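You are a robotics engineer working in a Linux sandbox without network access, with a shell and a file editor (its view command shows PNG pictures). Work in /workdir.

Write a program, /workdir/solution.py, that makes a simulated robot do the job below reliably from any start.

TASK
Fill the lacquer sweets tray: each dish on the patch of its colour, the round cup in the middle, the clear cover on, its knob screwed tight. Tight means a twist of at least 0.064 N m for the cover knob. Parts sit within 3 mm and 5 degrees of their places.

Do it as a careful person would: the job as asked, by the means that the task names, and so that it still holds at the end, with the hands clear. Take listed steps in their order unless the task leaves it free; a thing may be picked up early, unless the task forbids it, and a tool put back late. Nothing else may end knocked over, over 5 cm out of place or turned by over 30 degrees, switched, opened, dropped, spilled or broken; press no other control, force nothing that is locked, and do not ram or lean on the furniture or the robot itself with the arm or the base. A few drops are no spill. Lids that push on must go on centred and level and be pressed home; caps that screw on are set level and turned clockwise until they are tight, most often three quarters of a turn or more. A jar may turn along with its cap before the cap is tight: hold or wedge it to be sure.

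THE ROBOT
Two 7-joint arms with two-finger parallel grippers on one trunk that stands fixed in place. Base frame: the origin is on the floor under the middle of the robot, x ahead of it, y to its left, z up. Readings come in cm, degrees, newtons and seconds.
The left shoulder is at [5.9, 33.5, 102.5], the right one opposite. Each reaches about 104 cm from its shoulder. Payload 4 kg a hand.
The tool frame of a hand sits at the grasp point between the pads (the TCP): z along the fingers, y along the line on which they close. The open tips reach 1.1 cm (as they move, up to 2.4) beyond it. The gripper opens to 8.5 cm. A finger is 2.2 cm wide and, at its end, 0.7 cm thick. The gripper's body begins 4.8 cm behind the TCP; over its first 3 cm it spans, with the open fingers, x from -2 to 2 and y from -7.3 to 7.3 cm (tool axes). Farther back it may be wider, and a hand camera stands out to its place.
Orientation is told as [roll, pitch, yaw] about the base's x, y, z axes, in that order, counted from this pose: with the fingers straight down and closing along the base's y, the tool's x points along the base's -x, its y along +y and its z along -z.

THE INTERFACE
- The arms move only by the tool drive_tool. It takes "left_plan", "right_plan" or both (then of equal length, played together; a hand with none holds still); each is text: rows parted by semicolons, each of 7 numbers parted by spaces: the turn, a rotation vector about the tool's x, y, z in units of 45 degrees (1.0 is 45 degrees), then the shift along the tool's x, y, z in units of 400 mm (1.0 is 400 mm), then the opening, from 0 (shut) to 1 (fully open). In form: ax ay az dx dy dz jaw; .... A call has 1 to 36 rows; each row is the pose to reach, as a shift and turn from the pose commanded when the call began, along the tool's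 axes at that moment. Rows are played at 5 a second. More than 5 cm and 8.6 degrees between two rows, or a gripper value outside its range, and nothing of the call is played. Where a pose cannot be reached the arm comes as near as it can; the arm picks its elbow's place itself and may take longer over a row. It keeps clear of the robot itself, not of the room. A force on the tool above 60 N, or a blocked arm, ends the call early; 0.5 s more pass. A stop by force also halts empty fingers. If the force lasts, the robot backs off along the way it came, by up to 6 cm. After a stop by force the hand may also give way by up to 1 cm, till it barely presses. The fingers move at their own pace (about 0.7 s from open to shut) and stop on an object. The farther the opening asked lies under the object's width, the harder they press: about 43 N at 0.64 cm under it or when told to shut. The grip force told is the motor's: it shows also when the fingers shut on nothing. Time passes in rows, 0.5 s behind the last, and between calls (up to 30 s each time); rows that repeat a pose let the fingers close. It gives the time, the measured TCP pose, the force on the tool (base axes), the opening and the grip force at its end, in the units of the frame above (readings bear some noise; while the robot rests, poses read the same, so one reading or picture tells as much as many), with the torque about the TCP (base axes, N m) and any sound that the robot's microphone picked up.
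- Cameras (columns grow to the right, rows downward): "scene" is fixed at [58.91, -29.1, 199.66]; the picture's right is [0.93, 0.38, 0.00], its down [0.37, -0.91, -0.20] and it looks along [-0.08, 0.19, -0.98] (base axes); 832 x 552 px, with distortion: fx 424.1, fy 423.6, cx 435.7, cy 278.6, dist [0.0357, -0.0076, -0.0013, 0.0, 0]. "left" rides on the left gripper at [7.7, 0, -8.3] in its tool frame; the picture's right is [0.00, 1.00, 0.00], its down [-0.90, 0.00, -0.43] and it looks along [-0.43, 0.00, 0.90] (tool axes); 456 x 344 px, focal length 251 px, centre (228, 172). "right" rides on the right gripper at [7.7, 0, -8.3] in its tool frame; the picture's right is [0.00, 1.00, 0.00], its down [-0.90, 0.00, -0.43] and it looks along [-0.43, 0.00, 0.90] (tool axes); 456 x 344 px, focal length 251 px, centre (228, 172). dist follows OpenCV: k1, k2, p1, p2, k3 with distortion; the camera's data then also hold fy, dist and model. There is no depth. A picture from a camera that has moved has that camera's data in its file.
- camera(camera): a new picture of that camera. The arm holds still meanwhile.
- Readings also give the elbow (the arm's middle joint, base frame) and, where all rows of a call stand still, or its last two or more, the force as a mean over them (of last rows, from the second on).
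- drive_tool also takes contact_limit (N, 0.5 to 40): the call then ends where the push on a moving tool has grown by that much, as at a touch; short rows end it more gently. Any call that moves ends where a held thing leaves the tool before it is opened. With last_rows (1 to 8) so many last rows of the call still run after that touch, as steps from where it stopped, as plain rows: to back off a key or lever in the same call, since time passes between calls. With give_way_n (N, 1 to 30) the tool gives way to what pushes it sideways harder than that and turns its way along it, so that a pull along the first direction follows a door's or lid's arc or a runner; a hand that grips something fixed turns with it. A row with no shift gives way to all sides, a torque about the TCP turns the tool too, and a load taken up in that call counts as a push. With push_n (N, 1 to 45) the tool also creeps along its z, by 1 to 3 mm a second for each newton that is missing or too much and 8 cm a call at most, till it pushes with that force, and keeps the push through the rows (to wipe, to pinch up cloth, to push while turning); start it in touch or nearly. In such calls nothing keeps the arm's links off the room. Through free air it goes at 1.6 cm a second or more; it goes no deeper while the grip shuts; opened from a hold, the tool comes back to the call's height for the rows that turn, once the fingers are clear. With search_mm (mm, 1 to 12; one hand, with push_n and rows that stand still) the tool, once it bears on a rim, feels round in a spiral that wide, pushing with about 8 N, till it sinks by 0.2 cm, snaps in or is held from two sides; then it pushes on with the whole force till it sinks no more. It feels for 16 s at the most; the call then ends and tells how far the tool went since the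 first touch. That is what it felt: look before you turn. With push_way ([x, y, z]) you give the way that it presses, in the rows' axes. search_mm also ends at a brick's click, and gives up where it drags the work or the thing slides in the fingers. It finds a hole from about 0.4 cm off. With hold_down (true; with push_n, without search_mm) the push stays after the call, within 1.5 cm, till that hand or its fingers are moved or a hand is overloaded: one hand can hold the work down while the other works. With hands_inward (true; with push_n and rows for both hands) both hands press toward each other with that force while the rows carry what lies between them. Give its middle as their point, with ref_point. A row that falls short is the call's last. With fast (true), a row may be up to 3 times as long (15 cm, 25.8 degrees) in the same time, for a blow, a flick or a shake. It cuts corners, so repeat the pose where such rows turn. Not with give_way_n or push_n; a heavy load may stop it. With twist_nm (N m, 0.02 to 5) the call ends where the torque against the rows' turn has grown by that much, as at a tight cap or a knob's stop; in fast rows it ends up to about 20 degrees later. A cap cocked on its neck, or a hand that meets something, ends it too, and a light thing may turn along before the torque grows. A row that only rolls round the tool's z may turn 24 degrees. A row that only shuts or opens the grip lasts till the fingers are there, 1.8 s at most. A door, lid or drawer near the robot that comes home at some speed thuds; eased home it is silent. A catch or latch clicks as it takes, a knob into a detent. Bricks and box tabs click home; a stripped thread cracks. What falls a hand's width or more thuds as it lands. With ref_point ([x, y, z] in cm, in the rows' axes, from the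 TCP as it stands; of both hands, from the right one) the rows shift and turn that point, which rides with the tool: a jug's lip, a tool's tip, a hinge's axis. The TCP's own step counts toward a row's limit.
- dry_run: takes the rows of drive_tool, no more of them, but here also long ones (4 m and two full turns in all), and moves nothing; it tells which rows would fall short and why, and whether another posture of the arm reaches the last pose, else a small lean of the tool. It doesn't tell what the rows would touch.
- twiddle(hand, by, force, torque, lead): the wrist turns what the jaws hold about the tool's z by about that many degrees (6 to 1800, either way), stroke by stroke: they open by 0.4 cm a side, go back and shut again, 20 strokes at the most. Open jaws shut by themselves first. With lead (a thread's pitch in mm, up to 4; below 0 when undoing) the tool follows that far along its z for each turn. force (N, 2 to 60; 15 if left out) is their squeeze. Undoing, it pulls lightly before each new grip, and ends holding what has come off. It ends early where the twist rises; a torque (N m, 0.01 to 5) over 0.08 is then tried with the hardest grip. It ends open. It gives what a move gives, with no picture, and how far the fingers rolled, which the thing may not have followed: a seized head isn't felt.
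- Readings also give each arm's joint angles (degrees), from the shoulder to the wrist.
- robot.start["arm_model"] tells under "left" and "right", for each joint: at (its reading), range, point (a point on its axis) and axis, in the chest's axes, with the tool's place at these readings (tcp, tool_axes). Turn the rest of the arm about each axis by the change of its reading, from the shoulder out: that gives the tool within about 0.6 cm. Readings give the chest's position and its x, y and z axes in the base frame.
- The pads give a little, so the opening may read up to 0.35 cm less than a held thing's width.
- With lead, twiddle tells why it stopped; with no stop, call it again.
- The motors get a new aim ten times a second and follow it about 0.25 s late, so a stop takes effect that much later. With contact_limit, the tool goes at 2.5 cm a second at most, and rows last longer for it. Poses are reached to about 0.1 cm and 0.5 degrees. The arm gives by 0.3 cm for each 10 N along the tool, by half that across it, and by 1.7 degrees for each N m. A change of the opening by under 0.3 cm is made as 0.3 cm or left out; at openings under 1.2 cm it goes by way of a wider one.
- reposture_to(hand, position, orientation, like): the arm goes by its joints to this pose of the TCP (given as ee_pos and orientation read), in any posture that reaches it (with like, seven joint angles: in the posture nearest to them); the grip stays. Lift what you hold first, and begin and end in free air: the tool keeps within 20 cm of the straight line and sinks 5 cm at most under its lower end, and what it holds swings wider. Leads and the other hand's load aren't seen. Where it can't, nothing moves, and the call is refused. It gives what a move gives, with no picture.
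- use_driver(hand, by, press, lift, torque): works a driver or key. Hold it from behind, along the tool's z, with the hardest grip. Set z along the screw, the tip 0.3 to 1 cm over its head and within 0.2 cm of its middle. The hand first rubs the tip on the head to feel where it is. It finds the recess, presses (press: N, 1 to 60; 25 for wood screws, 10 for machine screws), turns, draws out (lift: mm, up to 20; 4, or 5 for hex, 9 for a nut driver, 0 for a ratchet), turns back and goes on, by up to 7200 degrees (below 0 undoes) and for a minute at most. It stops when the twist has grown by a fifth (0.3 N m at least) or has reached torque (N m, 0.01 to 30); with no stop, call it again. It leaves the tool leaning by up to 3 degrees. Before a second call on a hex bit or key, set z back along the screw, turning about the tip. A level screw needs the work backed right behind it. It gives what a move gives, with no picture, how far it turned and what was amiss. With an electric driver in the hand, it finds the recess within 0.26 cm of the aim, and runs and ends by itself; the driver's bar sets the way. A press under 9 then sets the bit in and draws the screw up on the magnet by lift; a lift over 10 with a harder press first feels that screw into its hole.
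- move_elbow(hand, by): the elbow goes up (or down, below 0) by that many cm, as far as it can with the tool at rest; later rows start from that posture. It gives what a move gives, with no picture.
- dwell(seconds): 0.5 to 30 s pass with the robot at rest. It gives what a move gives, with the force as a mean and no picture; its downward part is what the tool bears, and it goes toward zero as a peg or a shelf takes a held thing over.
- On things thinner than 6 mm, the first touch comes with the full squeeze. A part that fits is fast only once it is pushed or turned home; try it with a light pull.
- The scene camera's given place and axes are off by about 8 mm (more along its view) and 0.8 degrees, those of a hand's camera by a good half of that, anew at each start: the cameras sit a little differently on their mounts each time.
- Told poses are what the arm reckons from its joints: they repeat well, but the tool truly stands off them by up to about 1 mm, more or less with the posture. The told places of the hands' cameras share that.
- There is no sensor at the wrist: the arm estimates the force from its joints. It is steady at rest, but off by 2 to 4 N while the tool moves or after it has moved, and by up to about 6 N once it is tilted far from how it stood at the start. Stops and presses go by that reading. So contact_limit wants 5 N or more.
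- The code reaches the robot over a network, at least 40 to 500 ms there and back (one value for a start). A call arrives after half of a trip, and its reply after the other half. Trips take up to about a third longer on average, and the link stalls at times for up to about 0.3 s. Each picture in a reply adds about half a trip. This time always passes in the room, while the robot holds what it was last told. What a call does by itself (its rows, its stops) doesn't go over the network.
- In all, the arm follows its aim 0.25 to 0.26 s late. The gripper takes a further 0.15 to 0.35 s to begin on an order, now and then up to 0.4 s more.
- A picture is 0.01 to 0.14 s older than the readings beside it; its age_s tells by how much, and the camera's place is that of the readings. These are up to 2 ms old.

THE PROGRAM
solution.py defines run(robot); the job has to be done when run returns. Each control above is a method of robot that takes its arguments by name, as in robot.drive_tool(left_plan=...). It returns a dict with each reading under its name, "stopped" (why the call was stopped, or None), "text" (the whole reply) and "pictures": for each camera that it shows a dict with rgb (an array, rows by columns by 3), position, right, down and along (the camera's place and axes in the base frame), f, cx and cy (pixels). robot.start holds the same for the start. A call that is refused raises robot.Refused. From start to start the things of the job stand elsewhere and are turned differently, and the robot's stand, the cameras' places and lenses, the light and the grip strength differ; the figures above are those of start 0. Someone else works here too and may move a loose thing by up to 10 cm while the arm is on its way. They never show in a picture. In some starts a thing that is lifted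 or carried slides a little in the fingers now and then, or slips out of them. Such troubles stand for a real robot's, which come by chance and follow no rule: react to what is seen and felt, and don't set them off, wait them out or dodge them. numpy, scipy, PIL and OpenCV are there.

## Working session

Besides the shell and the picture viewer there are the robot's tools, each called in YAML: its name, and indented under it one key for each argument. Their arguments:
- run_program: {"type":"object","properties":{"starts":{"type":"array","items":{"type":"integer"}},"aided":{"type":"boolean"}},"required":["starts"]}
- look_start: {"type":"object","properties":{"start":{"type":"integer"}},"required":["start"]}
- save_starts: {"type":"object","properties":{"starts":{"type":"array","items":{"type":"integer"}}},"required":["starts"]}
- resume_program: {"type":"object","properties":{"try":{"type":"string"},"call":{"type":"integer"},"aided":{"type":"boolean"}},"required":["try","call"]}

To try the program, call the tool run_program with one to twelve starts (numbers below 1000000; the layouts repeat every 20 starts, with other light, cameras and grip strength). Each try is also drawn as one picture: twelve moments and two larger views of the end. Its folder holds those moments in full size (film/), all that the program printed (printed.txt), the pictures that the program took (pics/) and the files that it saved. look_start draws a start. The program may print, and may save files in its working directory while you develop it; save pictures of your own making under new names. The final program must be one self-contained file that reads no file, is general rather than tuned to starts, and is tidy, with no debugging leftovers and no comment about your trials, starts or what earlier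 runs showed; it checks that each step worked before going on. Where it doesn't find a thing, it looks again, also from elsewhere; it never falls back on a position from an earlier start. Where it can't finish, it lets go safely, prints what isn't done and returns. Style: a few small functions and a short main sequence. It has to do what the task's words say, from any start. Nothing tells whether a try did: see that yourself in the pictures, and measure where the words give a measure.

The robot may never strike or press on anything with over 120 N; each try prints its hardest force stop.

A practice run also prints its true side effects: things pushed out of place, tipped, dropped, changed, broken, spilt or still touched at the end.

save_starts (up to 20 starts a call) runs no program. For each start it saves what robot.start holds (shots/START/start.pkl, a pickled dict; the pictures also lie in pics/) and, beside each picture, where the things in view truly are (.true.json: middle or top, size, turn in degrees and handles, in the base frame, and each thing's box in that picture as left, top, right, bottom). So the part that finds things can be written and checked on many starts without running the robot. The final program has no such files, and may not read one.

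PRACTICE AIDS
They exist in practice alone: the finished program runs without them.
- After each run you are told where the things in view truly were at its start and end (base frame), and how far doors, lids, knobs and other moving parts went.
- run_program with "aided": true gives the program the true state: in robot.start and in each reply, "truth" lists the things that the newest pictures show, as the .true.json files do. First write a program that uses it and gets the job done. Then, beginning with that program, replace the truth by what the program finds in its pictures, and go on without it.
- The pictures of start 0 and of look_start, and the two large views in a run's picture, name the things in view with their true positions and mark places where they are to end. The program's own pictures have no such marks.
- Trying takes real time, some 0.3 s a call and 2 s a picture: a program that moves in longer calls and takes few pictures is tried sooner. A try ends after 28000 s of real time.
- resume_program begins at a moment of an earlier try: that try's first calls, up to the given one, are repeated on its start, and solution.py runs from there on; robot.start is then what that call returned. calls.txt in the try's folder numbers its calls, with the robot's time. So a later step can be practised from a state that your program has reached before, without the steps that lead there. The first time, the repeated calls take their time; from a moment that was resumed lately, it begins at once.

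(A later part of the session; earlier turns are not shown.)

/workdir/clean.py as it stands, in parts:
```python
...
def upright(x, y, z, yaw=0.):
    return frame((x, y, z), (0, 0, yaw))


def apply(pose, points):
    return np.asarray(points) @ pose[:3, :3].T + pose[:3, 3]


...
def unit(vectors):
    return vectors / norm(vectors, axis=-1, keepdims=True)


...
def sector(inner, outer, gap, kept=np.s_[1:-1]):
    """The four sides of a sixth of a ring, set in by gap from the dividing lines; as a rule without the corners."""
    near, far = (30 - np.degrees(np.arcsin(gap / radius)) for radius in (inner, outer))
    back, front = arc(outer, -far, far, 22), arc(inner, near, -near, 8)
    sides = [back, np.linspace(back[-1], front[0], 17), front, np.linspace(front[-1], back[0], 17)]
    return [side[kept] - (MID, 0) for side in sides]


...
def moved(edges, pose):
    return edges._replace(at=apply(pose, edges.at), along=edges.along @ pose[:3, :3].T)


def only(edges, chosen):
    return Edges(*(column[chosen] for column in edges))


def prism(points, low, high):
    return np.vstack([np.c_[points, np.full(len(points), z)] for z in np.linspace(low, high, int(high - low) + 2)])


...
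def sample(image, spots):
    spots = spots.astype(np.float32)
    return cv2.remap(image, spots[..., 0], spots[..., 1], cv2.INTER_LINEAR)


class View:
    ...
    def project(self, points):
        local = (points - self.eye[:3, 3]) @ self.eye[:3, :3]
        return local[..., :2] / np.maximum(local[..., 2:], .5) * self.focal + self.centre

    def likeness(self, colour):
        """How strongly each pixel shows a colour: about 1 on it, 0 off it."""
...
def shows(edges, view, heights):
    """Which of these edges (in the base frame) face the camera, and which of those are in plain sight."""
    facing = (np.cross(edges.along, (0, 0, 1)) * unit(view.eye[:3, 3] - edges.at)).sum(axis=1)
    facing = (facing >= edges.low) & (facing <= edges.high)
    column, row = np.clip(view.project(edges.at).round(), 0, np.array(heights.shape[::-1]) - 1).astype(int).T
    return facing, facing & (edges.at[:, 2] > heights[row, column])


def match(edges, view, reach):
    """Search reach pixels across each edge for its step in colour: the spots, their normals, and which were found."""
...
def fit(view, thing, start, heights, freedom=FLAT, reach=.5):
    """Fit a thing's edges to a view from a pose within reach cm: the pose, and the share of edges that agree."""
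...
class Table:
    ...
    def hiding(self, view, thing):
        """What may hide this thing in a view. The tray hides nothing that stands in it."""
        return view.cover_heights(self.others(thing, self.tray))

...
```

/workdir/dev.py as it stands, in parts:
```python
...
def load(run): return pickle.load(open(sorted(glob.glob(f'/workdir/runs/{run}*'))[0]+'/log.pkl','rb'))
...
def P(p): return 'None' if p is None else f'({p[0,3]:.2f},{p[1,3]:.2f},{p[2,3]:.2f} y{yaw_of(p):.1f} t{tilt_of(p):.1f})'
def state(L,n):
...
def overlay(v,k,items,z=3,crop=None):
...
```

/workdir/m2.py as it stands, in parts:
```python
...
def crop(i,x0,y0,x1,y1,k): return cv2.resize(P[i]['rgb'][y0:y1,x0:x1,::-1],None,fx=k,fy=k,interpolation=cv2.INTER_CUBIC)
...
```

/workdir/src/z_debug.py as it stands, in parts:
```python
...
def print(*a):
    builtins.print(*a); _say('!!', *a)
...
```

```bash
cd /workdir && grep -n "!!" runs/038_start44/debug.txt; awk '/> bring  pink/{f=1} /> bring  red/{f=0} f' runs/038_start44/debug.txt | cut -c1-200 | head -130
```

```text
363:!! Trouble: the pink dish does not go down on its seat
711:!! Trouble: the cover slipped out of the fingers
754:!! Trouble: the cover slipped out of the fingers
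933:!! Done: the tray is filled and covered, and the knob bore a twist of 0.24 N m.
> bring  pink dish
> pick  left pink dish
  116 t257.7 l n20 (55.38,29.56,88.43 y-147.3 t0.3) w217 j [15, 35, 18, 91, -12, 56, -26] jaw 6.71 0.1 F[1.4, 0.0, 1.9] Tz -0.01   
  117 t258.5 l n1 (55.39,29.58,88.48 y-147.2 t0.4) w217 j [15, 35, 18, 91, -12, 56, -26] jaw 6.71 0.1 F[1.0, 0.2, 1.5] Tz -0.01   
  118 LOOK left
     search pink dish0 (55.51,29.69,82.03 y122.0 t2.1) 0.74
  119 t259.7 l n1 (55.46,29.65,88.45 y-148.0 t0.2) w216 j [15, 35, 18, 91, -12, 56, -25] jaw 6.71 0.1 F[0.4, -0.4, 0.8] Tz 0.01   
  120 t262.3 l n10 (55.51,29.66,85.52 y-148.0 t0.1) w216 j [14, 37, 17, 93, -13, 52, -25] jaw 6.71 0.0 F[-0.4, -0.7, 1.7] Tz 0.01 {'contact_limit': 7}  
  121 t263.6 l n1 (55.51,29.64,85.53 y-148.0 t0.3) w216 j [15, 37, 17, 92, -13, 52, -25] jaw 5.69 22.5 F[0.3, -0.7, 1.0] Tz 0.03   
  122 t264.4 l n1 (55.45,29.67,87.07 y-148.0 t0.4) w216 j [15, 36, 18, 92, -12, 54, -26] jaw 5.69 22.2 F[-0.1, 0.2, 0.2] Tz -0.09   
> set_on  left tray 
  123 t265.5 l n2 (55.49,29.69,90.63 y-148.0 t0.1) w216 j [15, 33, 18, 89, -11, 60, -26] jaw 5.69 22.2 F[1.0, -0.2, -0.3] Tz -0.02   
  124 t270.1 l n20 (55.00,12.56,90.58 y-88.6 t0.1) w294 j [41, 39, 32, 82, -22, 66, -97] jaw 5.69 22.6 F[0.2, -1.1, 0.8] Tz -0.1   
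  125 LOOK left
     hold (-0.03,-0.03,-3.50 y-90.0 t2.0) -> (-0.11,-0.00,-3.36 y-90.4 t1.9) [ 0.05 -0.05 -0.38]
     search tray0 (60.74,12.68,82.00 y1.4 t0.0) 0.85
> lower left 
  126 t271.1 l n1 (54.97,12.51,90.63 y-88.1 t1.8) w295 j [41, 38, 32, 84, -23, 63, -96] jaw 5.69 23.0 F[0.1, -0.8, 0.8] Tz -0.06   
  127 t273.7 l n10 (54.93,12.50,87.74 y-88.1 t1.9) w295 j [40, 40, 31, 85, -24, 60, -95] jaw 5.69 22.5 F[-0.2, 0.2, 1.4] Tz 0.1 {'contact_limit': 6}  
   < lower 1.582611729477378
  128 LOOK left
     hold (-0.11,-0.00,-3.36 y-90.4 t1.9) -> (-0.17,-0.00,-3.29 y-89.9 t1.9) [0.02 0.03 0.52]
     search tray0 (60.71,12.68,82.00 y1.3 t0.0) 0.73
> lower left 
  129 t274.7 l n1 (54.94,12.51,87.76 y-88.6 t1.9) w294 j [40, 40, 31, 85, -24, 60, -94] jaw 5.69 22.0 F[0.1, 0.0, 1.7] Tz 0.11   
  130 t278.3 l n18 (54.95,12.56,86.43 y-89.0 t1.5) w294 j [40, 41, 30, 86, -25, 58, -94] jaw 5.69 22.8 F[1.1, 0.7, 1.9] Tz 0.14 {'contact_limit': 6} stopped in row 15 (left hand): the force on the too
   < lower 0.33688579872220714
   < set_on 0.33688579872220714
> set_on  left tray 
  131 t279.3 l n2 (54.89,12.59,90.42 y-88.9 t0.6) w294 j [41, 39, 32, 82, -22, 65, -96] jaw 5.69 22.5 F[-0.2, 0.5, -1.0] Tz -0.04   
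  132 t280.7 l n4 (54.96,12.47,90.44 y-89.0 t0.4) w294 j [41, 39, 32, 82, -22, 65, -96] jaw 5.69 22.6 F[0.5, 0.6, 0.1] Tz 0.0   
  133 t281.5 l n1 (54.87,12.43,90.09 y-88.7 t2.2) w294 j [40, 38, 31, 84, -23, 62, -95] jaw 5.69 23.0 F[-0.3, -0.7, 0.2] Tz 0.04 {'contact_limit': 10}  
  134 LOOK left
     hold (-0.17,-0.00,-3.29 y-89.9 t1.9) -> (-0.12,-0.01,-3.35 y-90.1 t1.9) [ 0.04  0.   -0.16]
     search tray0 (60.66,12.69,82.00 y1.4 t0.0) 0.84
> lower left 
  135 t282.5 l n1 (54.85,12.51,90.10 y-88.7 t2.1) w294 j [40, 38, 32, 84, -23, 62, -95] jaw 5.69 22.3 F[0.5, -0.7, 0.7] Tz -0.02   
  136 t284.7 l n8 (54.92,12.55,87.72 y-88.6 t2.1) w294 j [40, 40, 31, 86, -24, 59, -94] jaw 5.69 22.4 F[0.2, -0.1, 2.4] Tz 0.11 {'contact_limit': 6}  
   < lower 1.5654007466305586
  137 LOOK left
     hold (-0.12,-0.01,-3.35 y-90.1 t1.9) -> (-0.15,-0.01,-3.31 y-89.8 t1.9) [0.01 0.04 0.29]
     search tray0 (60.68,12.69,82.00 y1.5 t0.0) 0.71
> lower left 
  138 t285.7 l n1 (54.88,12.37,87.73 y-88.7 t2.1) w294 j [40, 40, 31, 86, -24, 59, -94] jaw 5.69 22.9 F[0.6, -0.3, 1.4] Tz 0.12   
  139 t288.9 l n18 (54.96,12.44,86.73 y-88.6 t2.0) w294 j [40, 41, 30, 86, -25, 58, -94] jaw 5.69 22.3 F[-0.9, -0.6, 2.9] Tz 0.14 {'contact_limit': 6} stopped in row 13 (left hand): the force on the t
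   < lower 0.6200749066184272
   < set_on 0.6200749066184272
> set_on  left tray 
  140 t289.9 l n2 (54.88,12.47,90.47 y-88.5 t0.1) w295 j [41, 39, 32, 82, -22, 65, -97] jaw 5.69 22.5 F[0.3, -0.2, -0.5] Tz -0.02   
  141 t291.3 l n4 (54.88,12.46,90.40 y-88.5 t0.1) w295 j [41, 39, 32, 82, -22, 65, -97] jaw 5.69 22.4 F[0.3, -0.3, -0.5] Tz -0.02   
  142 LOOK left
     hold (-0.15,-0.01,-3.31 y-89.8 t1.9) -> (-0.11,0.00,-3.36 y-90.2 t1.8) [ 0.04 -0.03 -0.49]
     search tray0 (60.69,12.68,82.00 y1.4 t0.0) 0.82
> lower left 
  143 t292.4 l n1 (54.85,12.45,90.37 y-88.5 t1.6) w295 j [40, 38, 31, 83, -23, 64, -96] jaw 5.69 22.1 F[0.7, -0.4, -1.3] Tz 0.02   
  144 t294.8 l n9 (54.90,12.61,87.69 y-88.5 t1.6) w294 j [40, 40, 30, 85, -24, 60, -95] jaw 5.69 21.9 F[1.6, 0.1, 0.2] Tz 0.06 {'contact_limit': 6}  
   < lower 1.531481978835103
  145 LOOK left
     hold (-0.11,0.00,-3.36 y-90.2 t1.8) -> (-0.14,0.00,-3.32 y-89.8 t1.8) [0.02 0.03 0.49]
     search tray0 (60.68,12.70,82.00 y1.4 t0.0) 0.74
> lower left 
  146 t295.8 l n1 (54.96,12.47,87.74 y-89.0 t1.7) w294 j [40, 40, 30, 85, -24, 60, -94] jaw 5.69 22.0 F[1.2, 0.4, -0.2] Tz 0.06   
  147 t299.2 l n18 (54.92,12.56,86.43 y-89.0 t1.6) w294 j [39, 41, 30, 86, -24, 58, -94] jaw 5.69 22.2 F[0.0, -0.5, 3.0] Tz 0.12 {'contact_limit': 6} stopped in row 14 (left hand): the force on the to
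   < lower 0.309222266503582
   < set_on 0.309222266503582
> set_on  left tray 
  148 t300.2 l n2 (54.94,12.52,90.44 y-89.0 t0.2) w294 j [41, 39, 32, 82, -22, 65, -96] jaw 5.69 21.8 F[-0.7, 0.1, 0.5] Tz -0.03   
  149 t301.6 l n4 (54.95,12.51,90.43 y-89.1 t0.3) w294 j [41, 39, 32, 82, -22, 65, -96] jaw 5.69 21.6 F[-0.6, 0.1, 0.9] Tz -0.02   
  150 t302.4 l n1 (54.87,12.51,90.07 y-88.7 t2.0) w294 j [40, 38, 31, 84, -23, 62, -96] jaw 5.69 22.4 F[-0.4, 0.2, 1.3] Tz -0.08 {'contact_limit': 10}  
  151 LOOK left
     hold (-0.14,0.00,-3.32 y-89.8 t1.8) -> (-0.10,-0.00,-3.37 y-90.1 t1.8) [ 0.05 -0.03 -0.37]
     search tray0 (60.67,12.69,82.00 y1.4 t0.0) 0.84
> lower left 
  152 t303.5 l n1 (54.94,12.50,90.10 y-88.2 t2.1) w295 j [40, 38, 31, 84, -23, 63, -96] jaw 5.69 21.8 F[-1.6, -0.5, 1.7] Tz -0.06   
  153 t305.6 l n8 (54.89,12.56,87.67 y-88.2 t2.0) w295 j [40, 40, 30, 86, -24, 59, -95] jaw 5.69 22.0 F[0.0, -0.1, 1.7] Tz 0.1 {'contact_limit': 6}  
   < lower 1.4975912532198947
  154 LOOK left
     hold (-0.10,-0.00,-3.37 y-90.1 t1.8) -> (-0.14,-0.00,-3.32 y-89.8 t1.7) [0.01 0.03 0.3 ]
     search tray0 (60.69,12.67,82.00 y1.5 t0.0) 0.72
> lower left 
  155 t306.7 l n1 (54.97,12.44,87.76 y-88.8 t1.6) w294 j [40, 40, 30, 85, -24, 60, -95] jaw 5.69 22.4 F[-1.0, -0.5, 0.0] Tz 0.05   
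  156 t309.6 l n18 (54.91,12.47,86.72 y-88.7 t1.8) w294 j [40, 41, 30, 86, -24, 58, -94] jaw 5.69 22.8 F[0.8, 0.5, 2.7] Tz 0.01 {'contact_limit': 6} stopped in row 11 (left hand): the force on the too
   < lower 0.5970176732958805
   < set_on 0.5970176732958805
> set_on  left tray 
  157 t310.6 l n2 (54.91,12.49,90.39 y-88.7 t0.2) w294 j [41, 39, 32, 82, -21, 65, -97] jaw 5.69 22.1 F[0.5, -0.3, -0.4] Tz 0.11   
  158 t312.0 l n4 (54.92,12.48,90.44 y-88.7 t0.2) w294 j [41, 39, 32, 82, -21, 65, -97] jaw 5.69 22.1 F[0.6, -0.1, -0.2] Tz 0.1   
  159 t312.8 l n1 (54.93,12.52,90.18 y-88.7 t1.6) w294 j [40, 38, 31, 84, -23, 63, -96] jaw 5.69 22.2 F[0.1, 0.0, 0.6] Tz 0.12 {'contact_limit': 10}  
  160 LOOK left
     hold (-0.14,-0.00,-3.32 y-89.8 t1.7) -> (-0.11,-0.01,-3.36 y-90.0 t1.7) [ 0.04 -0.   -0.15]
     search tray0 (60.70,12.67,82.00 y1.3 t0.0) 0.77
> lower left 
  161 t313.8 l n1 (54.93,12.51,90.20 y-88.7 t1.6) w294 j [40, 38, 31, 84, -23, 63, -96] jaw 5.69 22.6 F[0.0, -0.2, 0.9] Tz 0.1   
  162 t316.3 l n9 (54.97,12.52,87.68 y-88.7 t1.6) w294 j [40, 40, 30, 85, -24, 60, -95] jaw 5.69 22.0 F[-0.2, 0.3, 1.1] Tz 0.01 {'contact_limit': 6}  
   < lower 1.5143285362147765
  163 LOOK left
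     hold (-0.11,-0.01,-3.36 y-90.0 t1.7) -> (-0.13,-0.00,-3.33 y-89.8 t1.7) [0.01 0.03 0.13]
     search tray0 (60.68,12.67,82.00 y1.6 t0.0) 0.71
> lower left 
  164 t317.4 l n1 (54.91,12.46,87.74 y-88.7 t1.6) w294 j [40, 40, 30, 85, -24, 60, -95] jaw 5.69 22.6 F[0.8, 0.1, 0.7] Tz -0.01   
  165 t320.5 l n18 (54.92,12.48,86.71 y-88.7 t1.9) w294 j [39, 41, 30, 86, -24, 58, -94] jaw 5.69 22.5 F[-0.8, -0.7, 1.8] Tz -0.01 {'contact_limit': 6} stopped in row 13 (left hand): the force on the 
   < lower 0.5774185584478744
   < set_on 0.5774185584478744
!! Trouble: the pink dish does not go down on its seat
> make_safe 
> set_aside  left
  166 t321.5 l n2 (54.98,12.44,90.48 y-88.7 t0.1) w294 j [41, 39, 32, 82, -21, 65, -97] jaw 5.69 22.2 F[1.1, 0.8, 0.5] Tz 0.04   
  167 t324.3 l n11 (53.97,-4.04,90.34 y-88.8 t0.4) w309 j [51, 49, 30, 62, -22, 75, -115] jaw 5.69 22.2 F[0.8, -1.4, 0.6] Tz 0.08   
  168 t325.3 l n1 (54.02,-4.04,89.37 y-88.5 t1.8) w309 j [51, 48, 29, 66, -24, 70, -114] jaw 5.69 22.2 F[0.0, -0.7, 0.7] Tz 0.06 {'contact_limit': 10}  
  169 LOOK left
     hold (-0.13,-0.00,-3.33 y-89.8 t1.7) -> (-0.07,0.01,-3.41 y-89.7 t1.7) [0.01 0.03 0.14]
> lower left
  170 t326.4 l n1 (54.01,-4.03,89.32 y-88.5 t1.7) w309 j [51, 48, 29, 66, -24, 70, -114] jaw 5.69 22.1 F[0.2, -0.8, 0.5] Tz 0.05   
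  171 t330.9 l n20 (53.93,-3.98,86.97 y-88.5 t1.7) w309 j [51, 49, 29, 68, -24, 67, -113] jaw 5.69 22.4 F[0.0, 0.5, 0.6] Tz 0.2 {'contact_limit': 6}  
  172 t334.7 l n18 (53.97,-3.96,85.62 y-89.1 t1.6) w309 j [51, 50, 28, 68, -24, 66, -113] jaw 5.69 22.9 F[0.0, 0.4, 3.4] Tz 0.02 {'contact_limit': 6} stopped in row 16 (left hand): the force on the to
   < lower 0.20994632738903363
> let_go left
  173 t335.9 l n1 (53.97,-3.96,85.61 y-89.1 t1.6) w309 j [51, 50, 28, 68, -24, 66, -113] jaw 6.71 0.1 F[-0.2, 0.4, 2.9] Tz 0.03   
  174 t337.1 l n3 (53.88,-3.81,90.60 y-89.0 t1.6) w309 j [51, 47, 29, 65, -23, 72, -114] jaw 6.71 0.0 F[-0.4, 0.1, 0.2] Tz 0.04   
> find  pink dish
  175 t339.1 l n7 (54.07,-3.96,99.02 y-89.0 t0.2) w309 j [49, 46, 30, 52, -21, 87, -117] jaw 6.71 0.0 F[-0.3, 0.3, 0.0] Tz -0.09   
  176 LOOK left
     search pink dish0 (53.61,-3.91,82.58 y-179.7 t7.7) 0.60
     search pink dish90 (54.41,-3.14,82.00 y151.0 t0.0) 0.40
     search pink dish-90 (54.12,-3.71,82.00 y151.6 t0.0) 0.33
     search pink dish180 (54.21,-3.25,82.00 y150.4 t0.0) 0.19
  177 t343.1 l n6 (53.72,-3.88,104.01 y-89.0 t0.2) w309 j [48, 44, 30, 44, -21, 95, -119] jaw 6.71 0.0 F[0.1, -0.4, 0.8] Tz 0.1   
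  178 LOOK left
     search pink dish0 (53.38,-4.02,82.84 y-179.9 t11.5) 0.68
     search pink dish90 (54.19,-3.55,82.00 y-29.2 t0.0) 0.29
```

```bash
cd /workdir && cat dev.py sheet.py; grep -n "pink" runs/038_start44/debug.txt | cut -c1-140 | sed -n 1,60p
```

```text
import pickle,glob,sys,json
exec(open('/workdir/clean.py').read())
np.set_printoptions(suppress=True,linewidth=200,precision=2)
def load(run): return pickle.load(open(sorted(glob.glob(f'/workdir/runs/{run}*'))[0]+'/log.pkl','rb'))
class FakeRobot:
    def __init__(s,start): s.start=start
def P(p): return 'None' if p is None else f'({p[0,3]:.2f},{p[1,3]:.2f},{p[2,3]:.2f} y{yaw_of(p):.1f} t{tilt_of(p):.1f})'
def state(L,n):
    k=[x for x in L['looks'] if x['n']==n][0]
    t=Table(FakeRobot(L['start']))
    for x in t.things: x.pose,x.rest=k['poses'].get(x.name),k['rests'].get(x.name)
    if 'knob' not in k['poses']: add_knob(t.cover,t.knob); t.things.remove(t.knob)
    t.tray.edges=tray_edges(t.dishes)
    h=t.hands[k['side']=='right']; h.pose,h.width=k['hand'],k['width']
    if 'cameras' in L: h.camera=L['cameras'][k['side']=='right']
    else:
        e=np.eye(4); e[:3]=np.transpose([k['pic'][q] for q in ('right','down','along','position')]); h.camera=inv(h.pose)@frame(e[:3,3],turn_of(e))@L['mounts'][k['side']=='right']
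    return t,View(k['pic'],h),k
def overlay(v,k,items,z=3,crop=None):
    im=cv2.resize(k['pic']['rgb'][...,::-1].copy(),None,fx=z,fy=z,interpolation=cv2.INTER_CUBIC)
    for thing,pose,H in items:
        e=moved(thing.seen_from(apply(inv(pose),v.eye[:3,3])),pose); f,s=shows(e,v,H); e2=only(e,s)
        if not s.any(): continue
        sp,nm,ok=match(e2,v,2.); pr=v.project(e2.at); d=np.abs(((pr-sp)*nm).sum(1))
        pix=v.focal/norm(pose[:3,3]-v.eye[:3,3])
        for p,o,dd in zip(pr,ok,d): cv2.circle(im,tuple((((p+.5)*z-.5)*4).round().astype(int)),5,(0,255,0) if o and dd<max(.9,.07*pix) else (0,200,255) if o else (0,0,255),-1,cv2.LINE_AA,2)
    if crop: im=im[crop[1]*z:crop[3]*z,crop[0]*z:crop[2]*z]
    return im
import sys,glob,cv2,numpy as np
run=sorted(glob.glob(f'runs/{sys.argv[1]}*'))[0]
fs=[f for f in sorted(glob.glob(run+'/pics/*.png'),key=lambda f:int(f.split('/')[-1].split('_')[0])) if 'scene' not in f]
num=lambda f:int(f.split('/')[-1].split('_')[0])
a,b=(int(v) for v in sys.argv[2].split('-')); fs=[f for f in fs if a<=num(f)<=b]
k=float(sys.argv[3]) if len(sys.argv)>3 else 1; n=int(sys.argv[4]) if len(sys.argv)>4 else 4
ims=[]
for f in fs:
    im=cv2.resize(cv2.imread(f),None,fx=k,fy=k,interpolation=cv2.INTER_CUBIC if k>1 else cv2.INTER_AREA); cv2.putText(im,f.split('/')[-1][:-4],(5,18),0,.6,(0,255,255),2); ims.append(im)
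while len(ims)%n: ims.append(0*ims[0])
cv2.imwrite('v/s.png',np.vstack([np.hstack(ims[i:i+n]) for i in range(0,len(ims),n)]))
77:     search pink dish0 (55.48,29.58,82.00 y122.1 t0.0) 0.80
78:     search pink dish0 (55.37,29.61,82.00 y122.8 t0.0) 0.84
79:     search pink dish0 (55.48,29.54,82.00 y122.5 t0.0) 0.74
80:     search pink dish0 (52.96,10.73,82.00 y-178.3 t0.0) 0.30
81:     search pink dish0 None 0.00
82:     search pink dish0 None 0.00
260:> bring  pink dish
261:> pick  left pink dish
265:     search pink dish0 (55.51,29.69,82.03 y122.0 t2.1) 0.74
363:!! Trouble: the pink dish does not go down on its seat
379:> find  pink dish
382:     search pink dish0 (53.61,-3.91,82.58 y-179.7 t7.7) 0.60
383:     search pink dish90 (54.41,-3.14,82.00 y151.0 t0.0) 0.40
384:     search pink dish-90 (54.12,-3.71,82.00 y151.6 t0.0) 0.33
385:     search pink dish180 (54.21,-3.25,82.00 y150.4 t0.0) 0.19
388:     search pink dish0 (53.38,-4.02,82.84 y-179.9 t11.5) 0.68
389:     search pink dish90 (54.19,-3.55,82.00 y-29.2 t0.0) 0.29
390:     search pink dish-90 (52.71,-4.46,82.00 y83.8 t0.0) 0.24
391:     search pink dish180 (54.23,-3.21,82.00 y150.7 t0.0) 0.18
395:     search pink dish0 (53.95,-4.12,82.00 y-178.3 t0.0) 0.93
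396:     search pink dish90 (54.29,-4.83,82.00 y-140.8 t0.0) 0.31
397:     search pink dish-90 (54.29,-4.83,82.00 y-140.8 t0.0) 0.31
398:     search pink dish180 (54.24,-3.21,82.00 y151.6 t0.0) 0.26
399:> bring  pink dish
400:> pick  left pink dish
403:     search pink dish0 (53.98,-4.12,82.00 y-178.5 t0.0) 0.95
404:     search pink dish90 (54.45,-5.10,82.00 y-148.5 t0.0) 0.30
405:     search pink dish-90 (54.11,-5.04,82.00 y47.3 t0.0) 0.21
406:     search pink dish180 (54.24,-3.20,82.00 y151.4 t0.0) 0.27
432:> review  pink dish
436:     seated? pink dish (-0.01,0.02,0.00 y0.7 t0.0) 0.70
440:     seated? pink dish (0.01,0.02,0.00 y0.6 t0.0) 0.78
584:> review  purple dish green dish red dish pink dish blue dish yellow dish cup
591:     seated? pink dish (-0.02,0.03,0.00 y0.8 t0.0) 0.97
601:     seated? pink dish (0.01,0.04,0.00 y0.9 t0.0) 1.00
612:     seated? pink dish (-0.02,0.01,0.00 y0.1 t0.0) 0.59
684:> review  blue dish purple dish pink dish red dish green dish yellow dish cup
693:     seated? pink dish (0.00,0.03,0.00 y0.9 t0.0) 0.95
719:> review  blue dish purple dish pink dish red dish green dish yellow dish cup
726:     seated? pink dish (-0.00,0.02,0.00 y0.9 t0.0) 1.00
736:     seated? pink dish (0.01,0.02,0.00 y1.1 t0.0) 1.00
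762:> review  blue dish purple dish pink dish red dish green dish yellow dish cup
769:     seated? pink dish (0.00,0.03,0.00 y0.8 t0.0) 1.00
779:     seated? pink dish (0.01,0.03,0.00 y0.9 t0.0) 0.98
847:> review  red dish yellow dish green dish pink dish blue dish purple dish cup cover
854:     seated? pink dish (-0.00,0.04,0.00 y0.7 t0.0) 1.00
919:> review  red dish yellow dish green dish pink dish blue dish purple dish cup cover
926:     seated? pink dish (0.02,0.06,0.00 y0.9 t0.0) 0.98
943:pink dish (55.06,12.44,82.80 y-177.7 t0.0)
```

```bash
cd /workdir && cat > t_pink.py <<'E'
from dev import *
L=load('038_start44'); ims=[]
for n,pose in ((118,upright(55.5,29.55,82,122.5)),(176,upright(53.97,-4.12,82,-178.4)),(178,upright(53.97,-4.12,82,-178.4))):
    t,v,k=state(L,n); d=t.dishes[3]; H=t.hiding(v,d)
    p,s=fit(v,d,pose,H,reach=.3); print(P(p),s)
    c=v.project(pose[:3,3]+(0,0,2)).astype(int); crop=(max(c[0]-70,0),max(c[1]-70,0)); crop=(*crop,crop[0]+140,crop[1]+140)
    a=overlay(v,k,[(d,p,H)],3,crop); b=overlay(v,k,[],3,crop)
    l=cv2.cvtColor(cv2.resize((np.clip(v.likeness('pink'),0,1)*255).astype(np.uint8)[crop[1]:crop[3],crop[0]:crop[2]],None,fx=3,fy=3),cv2.COLOR_GRAY2BGR)
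    ims.append(np.hstack([a,b,l]))
    rim=apply(p,prism(np.vstack(sector(3.255,8.405,.405)),3,3))[:58]
    sp=v.project(rim)[None]
    print('hue',np.percentile(sample(v.hue,sp),[10,50,90]),'chroma',np.percentile(sample(v.chroma,sp),[10,50,90]),'val',np.percentile(sample(v.value,sp),[10,50,90]))
cv2.imwrite('v/s.png',np.vstack(ims))
E
rm -f v/s.png; python t_pink.py
```

```text
(55.43,29.61,82.00 y123.0 t0.0) 0.7241379310344828
hue [332.88 335.11 337.39] chroma [0.29 0.31 0.33] val [1.06 1.1  1.15]
(53.96,-4.13,82.00 y-178.9 t0.0) 0.6166666666666667
hue [329.32 335.46 342.67] chroma [0.22 0.25 0.27] val [0.91 1.05 1.16]
(53.95,-4.14,82.00 y-179.3 t0.0) 0.6451612903225806
hue [328.98 338.55 342.15] chroma [0.2  0.23 0.25] val [0.91 1.05 1.17]
```

View /workdir/v/s.png

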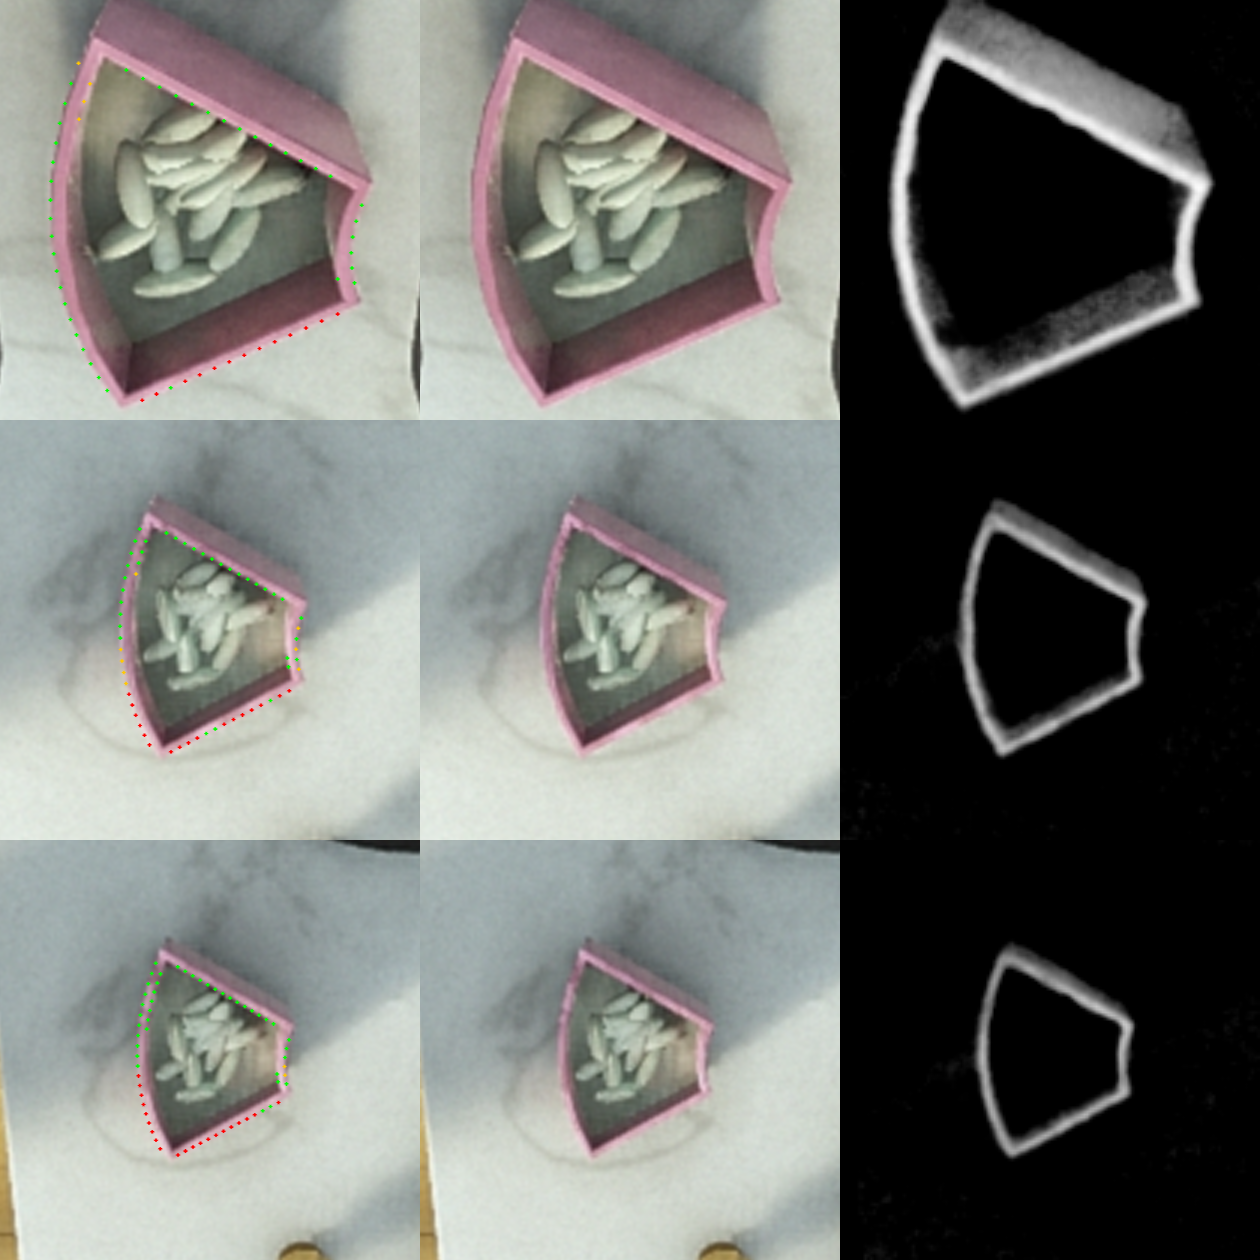

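```bash
cd /workdir && cat > t_pink2.py <<'E'
from dev import *
L=load('038_start44')
for n,pose in ((118,upright(55.43,29.61,82,123.)),(176,upright(53.96,-4.13,82,-178.9))):
    t,v,k=state(L,n); d=t.dishes[3]; H=t.hiding(v,d)
    e=moved(d.edges,pose); f,s=shows(e,v,H); e=only(e,s)
    sp=v.project(e.at); nm=unit(v.project(e.at+.01*e.along)-sp)[:,::-1]*(-1,1)
    spots,_,ok=match(e,v,4.); print(np.round(((spots-sp)*nm).sum(1),1)); print(ok*1)
    for i in (8,28,45):
        st=np.arange(-7,6.); scan=(sp[i]+nm[i]*st[:,None])[None]
        print(i,sp[i]); print(sample(v.rgb,scan)[0].T); print(sample(v.likeness('pink'),scan)[0])
E
python t_pink2.py; grep "search.*dish0" runs/038_start44/debug.txt | awk '$NF>0.5' | cut -c1-90 | head -60; grep mount runs/038_start44/debug.txt
```

```text
[-1.6 -2.   0.2 -1.7  0.   0.   0.4 -0.1 -0.3  0.4  0.  -0.4  0.3  0.  -0.2 -0.2 -0.4 -0.  -0.3 -0.3 -3.5 -3.5  0.3 -3.5 -3.5 -3.5 -3.5 -3.5 -3.5 -3.5 -3.5 -3.5 -3.5 -3.5 -0.1  0.1  0.4  0.8  0.
 -0.   2.4  1.8  1.4  0.1 -0.2  0.  -0.2 -0.1 -0.1 -0.6  0.1 -0.3  0.1  0.2  0.4  0.2  0.3  0.2]
[1 1 1 1 1 1 1 1 1 1 1 1 1 1 1 1 1 1 1 1 0 0 1 0 0 0 0 0 0 0 0 0 0 0 1 1 1 1 1 1 1 1 1 1 1 1 1 1 1 1 1 1 1 1 1 1 1 1]
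8 [172.29 202.27]
[[0.75 0.86 1.01 1.09 1.09 1.05 1.   1.   0.98 0.96 0.95 0.96 0.97]
 [0.56 0.62 0.72 0.76 0.76 0.76 0.79 0.88 0.93 0.94 0.94 0.95 0.96]
 [0.59 0.68 0.83 0.9  0.9  0.89 0.87 0.91 0.92 0.92 0.92 0.93 0.95]]
[0.26 0.53 0.81 0.92 0.91 0.81 0.59 0.25 0.04 0.   0.   0.   0.  ]
28 [241.93 245.63]
[[0.64 0.67 0.69 0.75 0.9  1.08 1.16 1.19 1.16 1.12 1.1  1.09 1.08]
 [0.42 0.44 0.44 0.47 0.61 0.79 0.91 1.01 1.07 1.09 1.1  1.09 1.09]
 [0.45 0.47 0.49 0.55 0.71 0.9  1.01 1.09 1.11 1.1  1.1  1.09 1.09]]
[0.25 0.25 0.37 0.65 0.82 0.84 0.73 0.5  0.24 0.07 0.01 0.   0.  ]
45 [203.07 155.65]
[[0.8  0.85 0.96 1.09 1.13 1.15 1.12 0.96 0.82 0.77 0.77 0.77 0.79]
 [0.56 0.6  0.67 0.78 0.82 0.85 0.88 0.8  0.73 0.72 0.73 0.74 0.75]
 [0.68 0.72 0.8  0.92 0.96 0.98 0.96 0.8  0.67 0.64 0.64 0.64 0.66]]
[0.59 0.69 0.8  0.85 0.87 0.84 0.6  0.15 0.   0.   0.   0.   0.  ]
[-0.3 -0.3 -0.1 -0.1 -0.1  0.3  0.   0.5  0.4 -1.6 -1.6 -4.5  1.4 -0.7 -3.5 -3.5 -3.5 -3.5 -3.5 -3.5 -3.5 -3.5 -3.5 -3.5  0.9  0.5 -3.5 -3.5 -3.5 -3.5 -3.5 -0.1  0.3 -3.5  1.1  1.3  1.9 -0.7 -0.8
 -0.2  1.4  0.7  0.3 -0.   0.1 -0.  -0.1 -0.   0.4  0.2  0.2 -0.3 -0.1 -0.2 -0.1 -0.4 -0.3 -0.   0.  -0.1]
[1 1 1 1 1 1 1 1 1 1 1 0 1 1 0 0 0 0 0 0 0 0 0 0 1 1 0 0 0 0 0 1 1 0 1 1 1 1 1 1 1 1 1 1 1 1 1 1 1 1 1 1 1 1 1 1 1 1 1 1]
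8 [195.45 142.21]
[[0.55 0.68 0.86 0.91 0.89 0.91 0.92 0.86 0.79 0.76 0.76 0.76 0.75]
 [0.53 0.6  0.71 0.7  0.65 0.67 0.73 0.75 0.74 0.74 0.75 0.75 0.75]
 [0.51 0.6  0.74 0.77 0.76 0.79 0.84 0.82 0.77 0.76 0.76 0.76 0.76]]
[0.   0.04 0.27 0.56 0.67 0.58 0.39 0.21 0.07 0.01 0.   0.   0.  ]
28 [236.33 171.77]
[[0.48 0.49 0.51 0.55 0.71 0.99 1.09 1.1  1.1  1.09 1.08 1.08 1.09]
 [0.4  0.39 0.38 0.39 0.5  0.73 0.85 0.92 1.   1.04 1.05 1.06 1.07]
 [0.41 0.41 0.42 0.44 0.57 0.82 0.92 0.96 0.99 1.01 1.02 1.03 1.03]]
[0.08 0.19 0.27 0.37 0.51 0.67 0.58 0.26 0.04 0.   0.   0.   0.  ]
45 [251.66 155.77]
[[1.08 1.09 1.09 1.05 1.06 1.14 1.12 0.9  0.66 0.59 0.6  0.6  0.63]
 [1.05 1.05 1.01 0.91 0.84 0.88 0.86 0.67 0.48 0.45 0.47 0.5  0.54]
 [1.02 1.02 1.01 0.94 0.92 0.98 0.94 0.72 0.49 0.43 0.44 0.46 0.51]]
[0.   0.   0.05 0.27 0.57 0.74 0.69 0.41 0.12 0.01 0.   0.   0.  ]
     search red dish0 (67.82,28.63,82.00 y86.9 t0.0) 0.70
     search red dish0 (67.90,28.55,82.00 y88.6 t0.0) 1.00
     search red dish0 (67.89,28.63,82.00 y88.5 t0.0) 0.81
     search yellow dish0 (54.34,44.26,82.00 y154.9 t0.0) 0.63
     search yellow dish0 (54.41,44.09,82.00 y156.5 t0.0) 0.54
     search yellow dish0 (76.90,-29.23,82.00 y49.7 t0.0) 0.53
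     search green dish0 (69.13,-3.32,82.00 y-85.7 t0.0) 0.61
     search green dish0 (69.15,-3.70,82.00 y-91.3 t0.0) 0.77
     search pink dish0 (55.48,29.58,82.00 y122.1 t0.0) 0.80
     search pink dish0 (55.37,29.61,82.00 y122.8 t0.0) 0.84
     search pink dish0 (55.48,29.54,82.00 y122.5 t0.0) 0.74
     search blue dish0 (68.62,41.67,82.00 y-139.7 t0.0) 0.81
     search blue dish0 (68.67,41.44,82.00 y-139.0 t0.0) 0.96
     search purple dish0 (53.99,-5.19,82.00 y-21.5 t0.0) 0.81
     search purple dish0 (51.87,-12.41,82.00 y-23.0 t0.0) 0.90
     search purple dish0 (51.88,-12.41,82.00 y-22.8 t0.0) 0.98
     search green dish0 (69.15,-3.57,82.00 y-90.2 t0.0) 0.95
     search green dish0 (56.01,-4.84,82.00 y-90.1 t0.0) 0.98
     search red dish0 (67.95,28.59,82.00 y88.3 t0.0) 1.00
     search pink dish0 (55.51,29.69,82.03 y122.0 t2.1) 0.74
     search pink dish0 (53.61,-3.91,82.58 y-179.7 t7.7) 0.60
     search pink dish0 (53.38,-4.02,82.84 y-179.9 t11.5) 0.68
     search pink dish0 (53.95,-4.12,82.00 y-178.3 t0.0) 0.93
     search pink dish0 (53.98,-4.12,82.00 y-178.5 t0.0) 0.95
     search blue dish0 (68.74,41.47,82.00 y-139.5 t0.0) 0.97
     search yellow dish0 (54.33,44.23,82.00 y155.3 t0.0) 0.98
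   mount [-7.88  0.25  7.99] [113.02 113.15  24.91] tray (60.68,12.69,82.00 y1.5 t0.0) True
   mount [-7.81 -0.29  8.97] [112.41 112.73  25.18] tray (60.73,12.56,82.00 y1.3 t0.0) True
  321 t615.4 r n29 (57.82,-34.96,90.72 y-55.7 t0.6) w54 j [-37, 59, -78, 82, 58, 84, 84] jaw 2.92 19.7 F[-0.1, -4.0, -0.8] Tz 0.15 {'push_n': 10, 'twist_nm': 0.25} stopped in row 6 (right hand): the torque grew by the amount asked; the commanded pose is now the measured one 
  414 t798.3 l n29 (60.57,12.68,91.66 y129.8 t0.2) w150 j [35, 45, 30, 68, -22, 73, 45] jaw 2.95 24.9 F[0.7, -0.1, -0.9] Tz 0.26 {'push_n': 10, 'twist_nm': 0.25} stopped in row 19 (left hand): the torque grew by the amount asked; the commanded pose is now the measured one 
  439 t875.4 l n29 (60.99,12.55,90.90 y137.1 t0.3) w158 j [35, 46, 30, 68, -22, 72, 37] jaw 2.88 20.6 F[-0.3, 0.7, 0.6] Tz 0.12 {'push_n': 10, 'twist_nm': 0.25} stopped in row 18 (left hand): the torque grew by the amount asked; the commanded pose is now the measured one 
  446 t887.1 l n5 (61.10,12.31,90.78 y-51.9 t0.1) w329 j [50, 61, 77, 68, -59, 90, -114] jaw 2.95 19.7 F[-0.6, 1.0, -0.8] Tz -0.05 {'push_n': 10, 'twist_nm': 0.25} stopped in row 5 (left hand): the torque grew by the amount asked; the commanded pose is now the measured one 
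```

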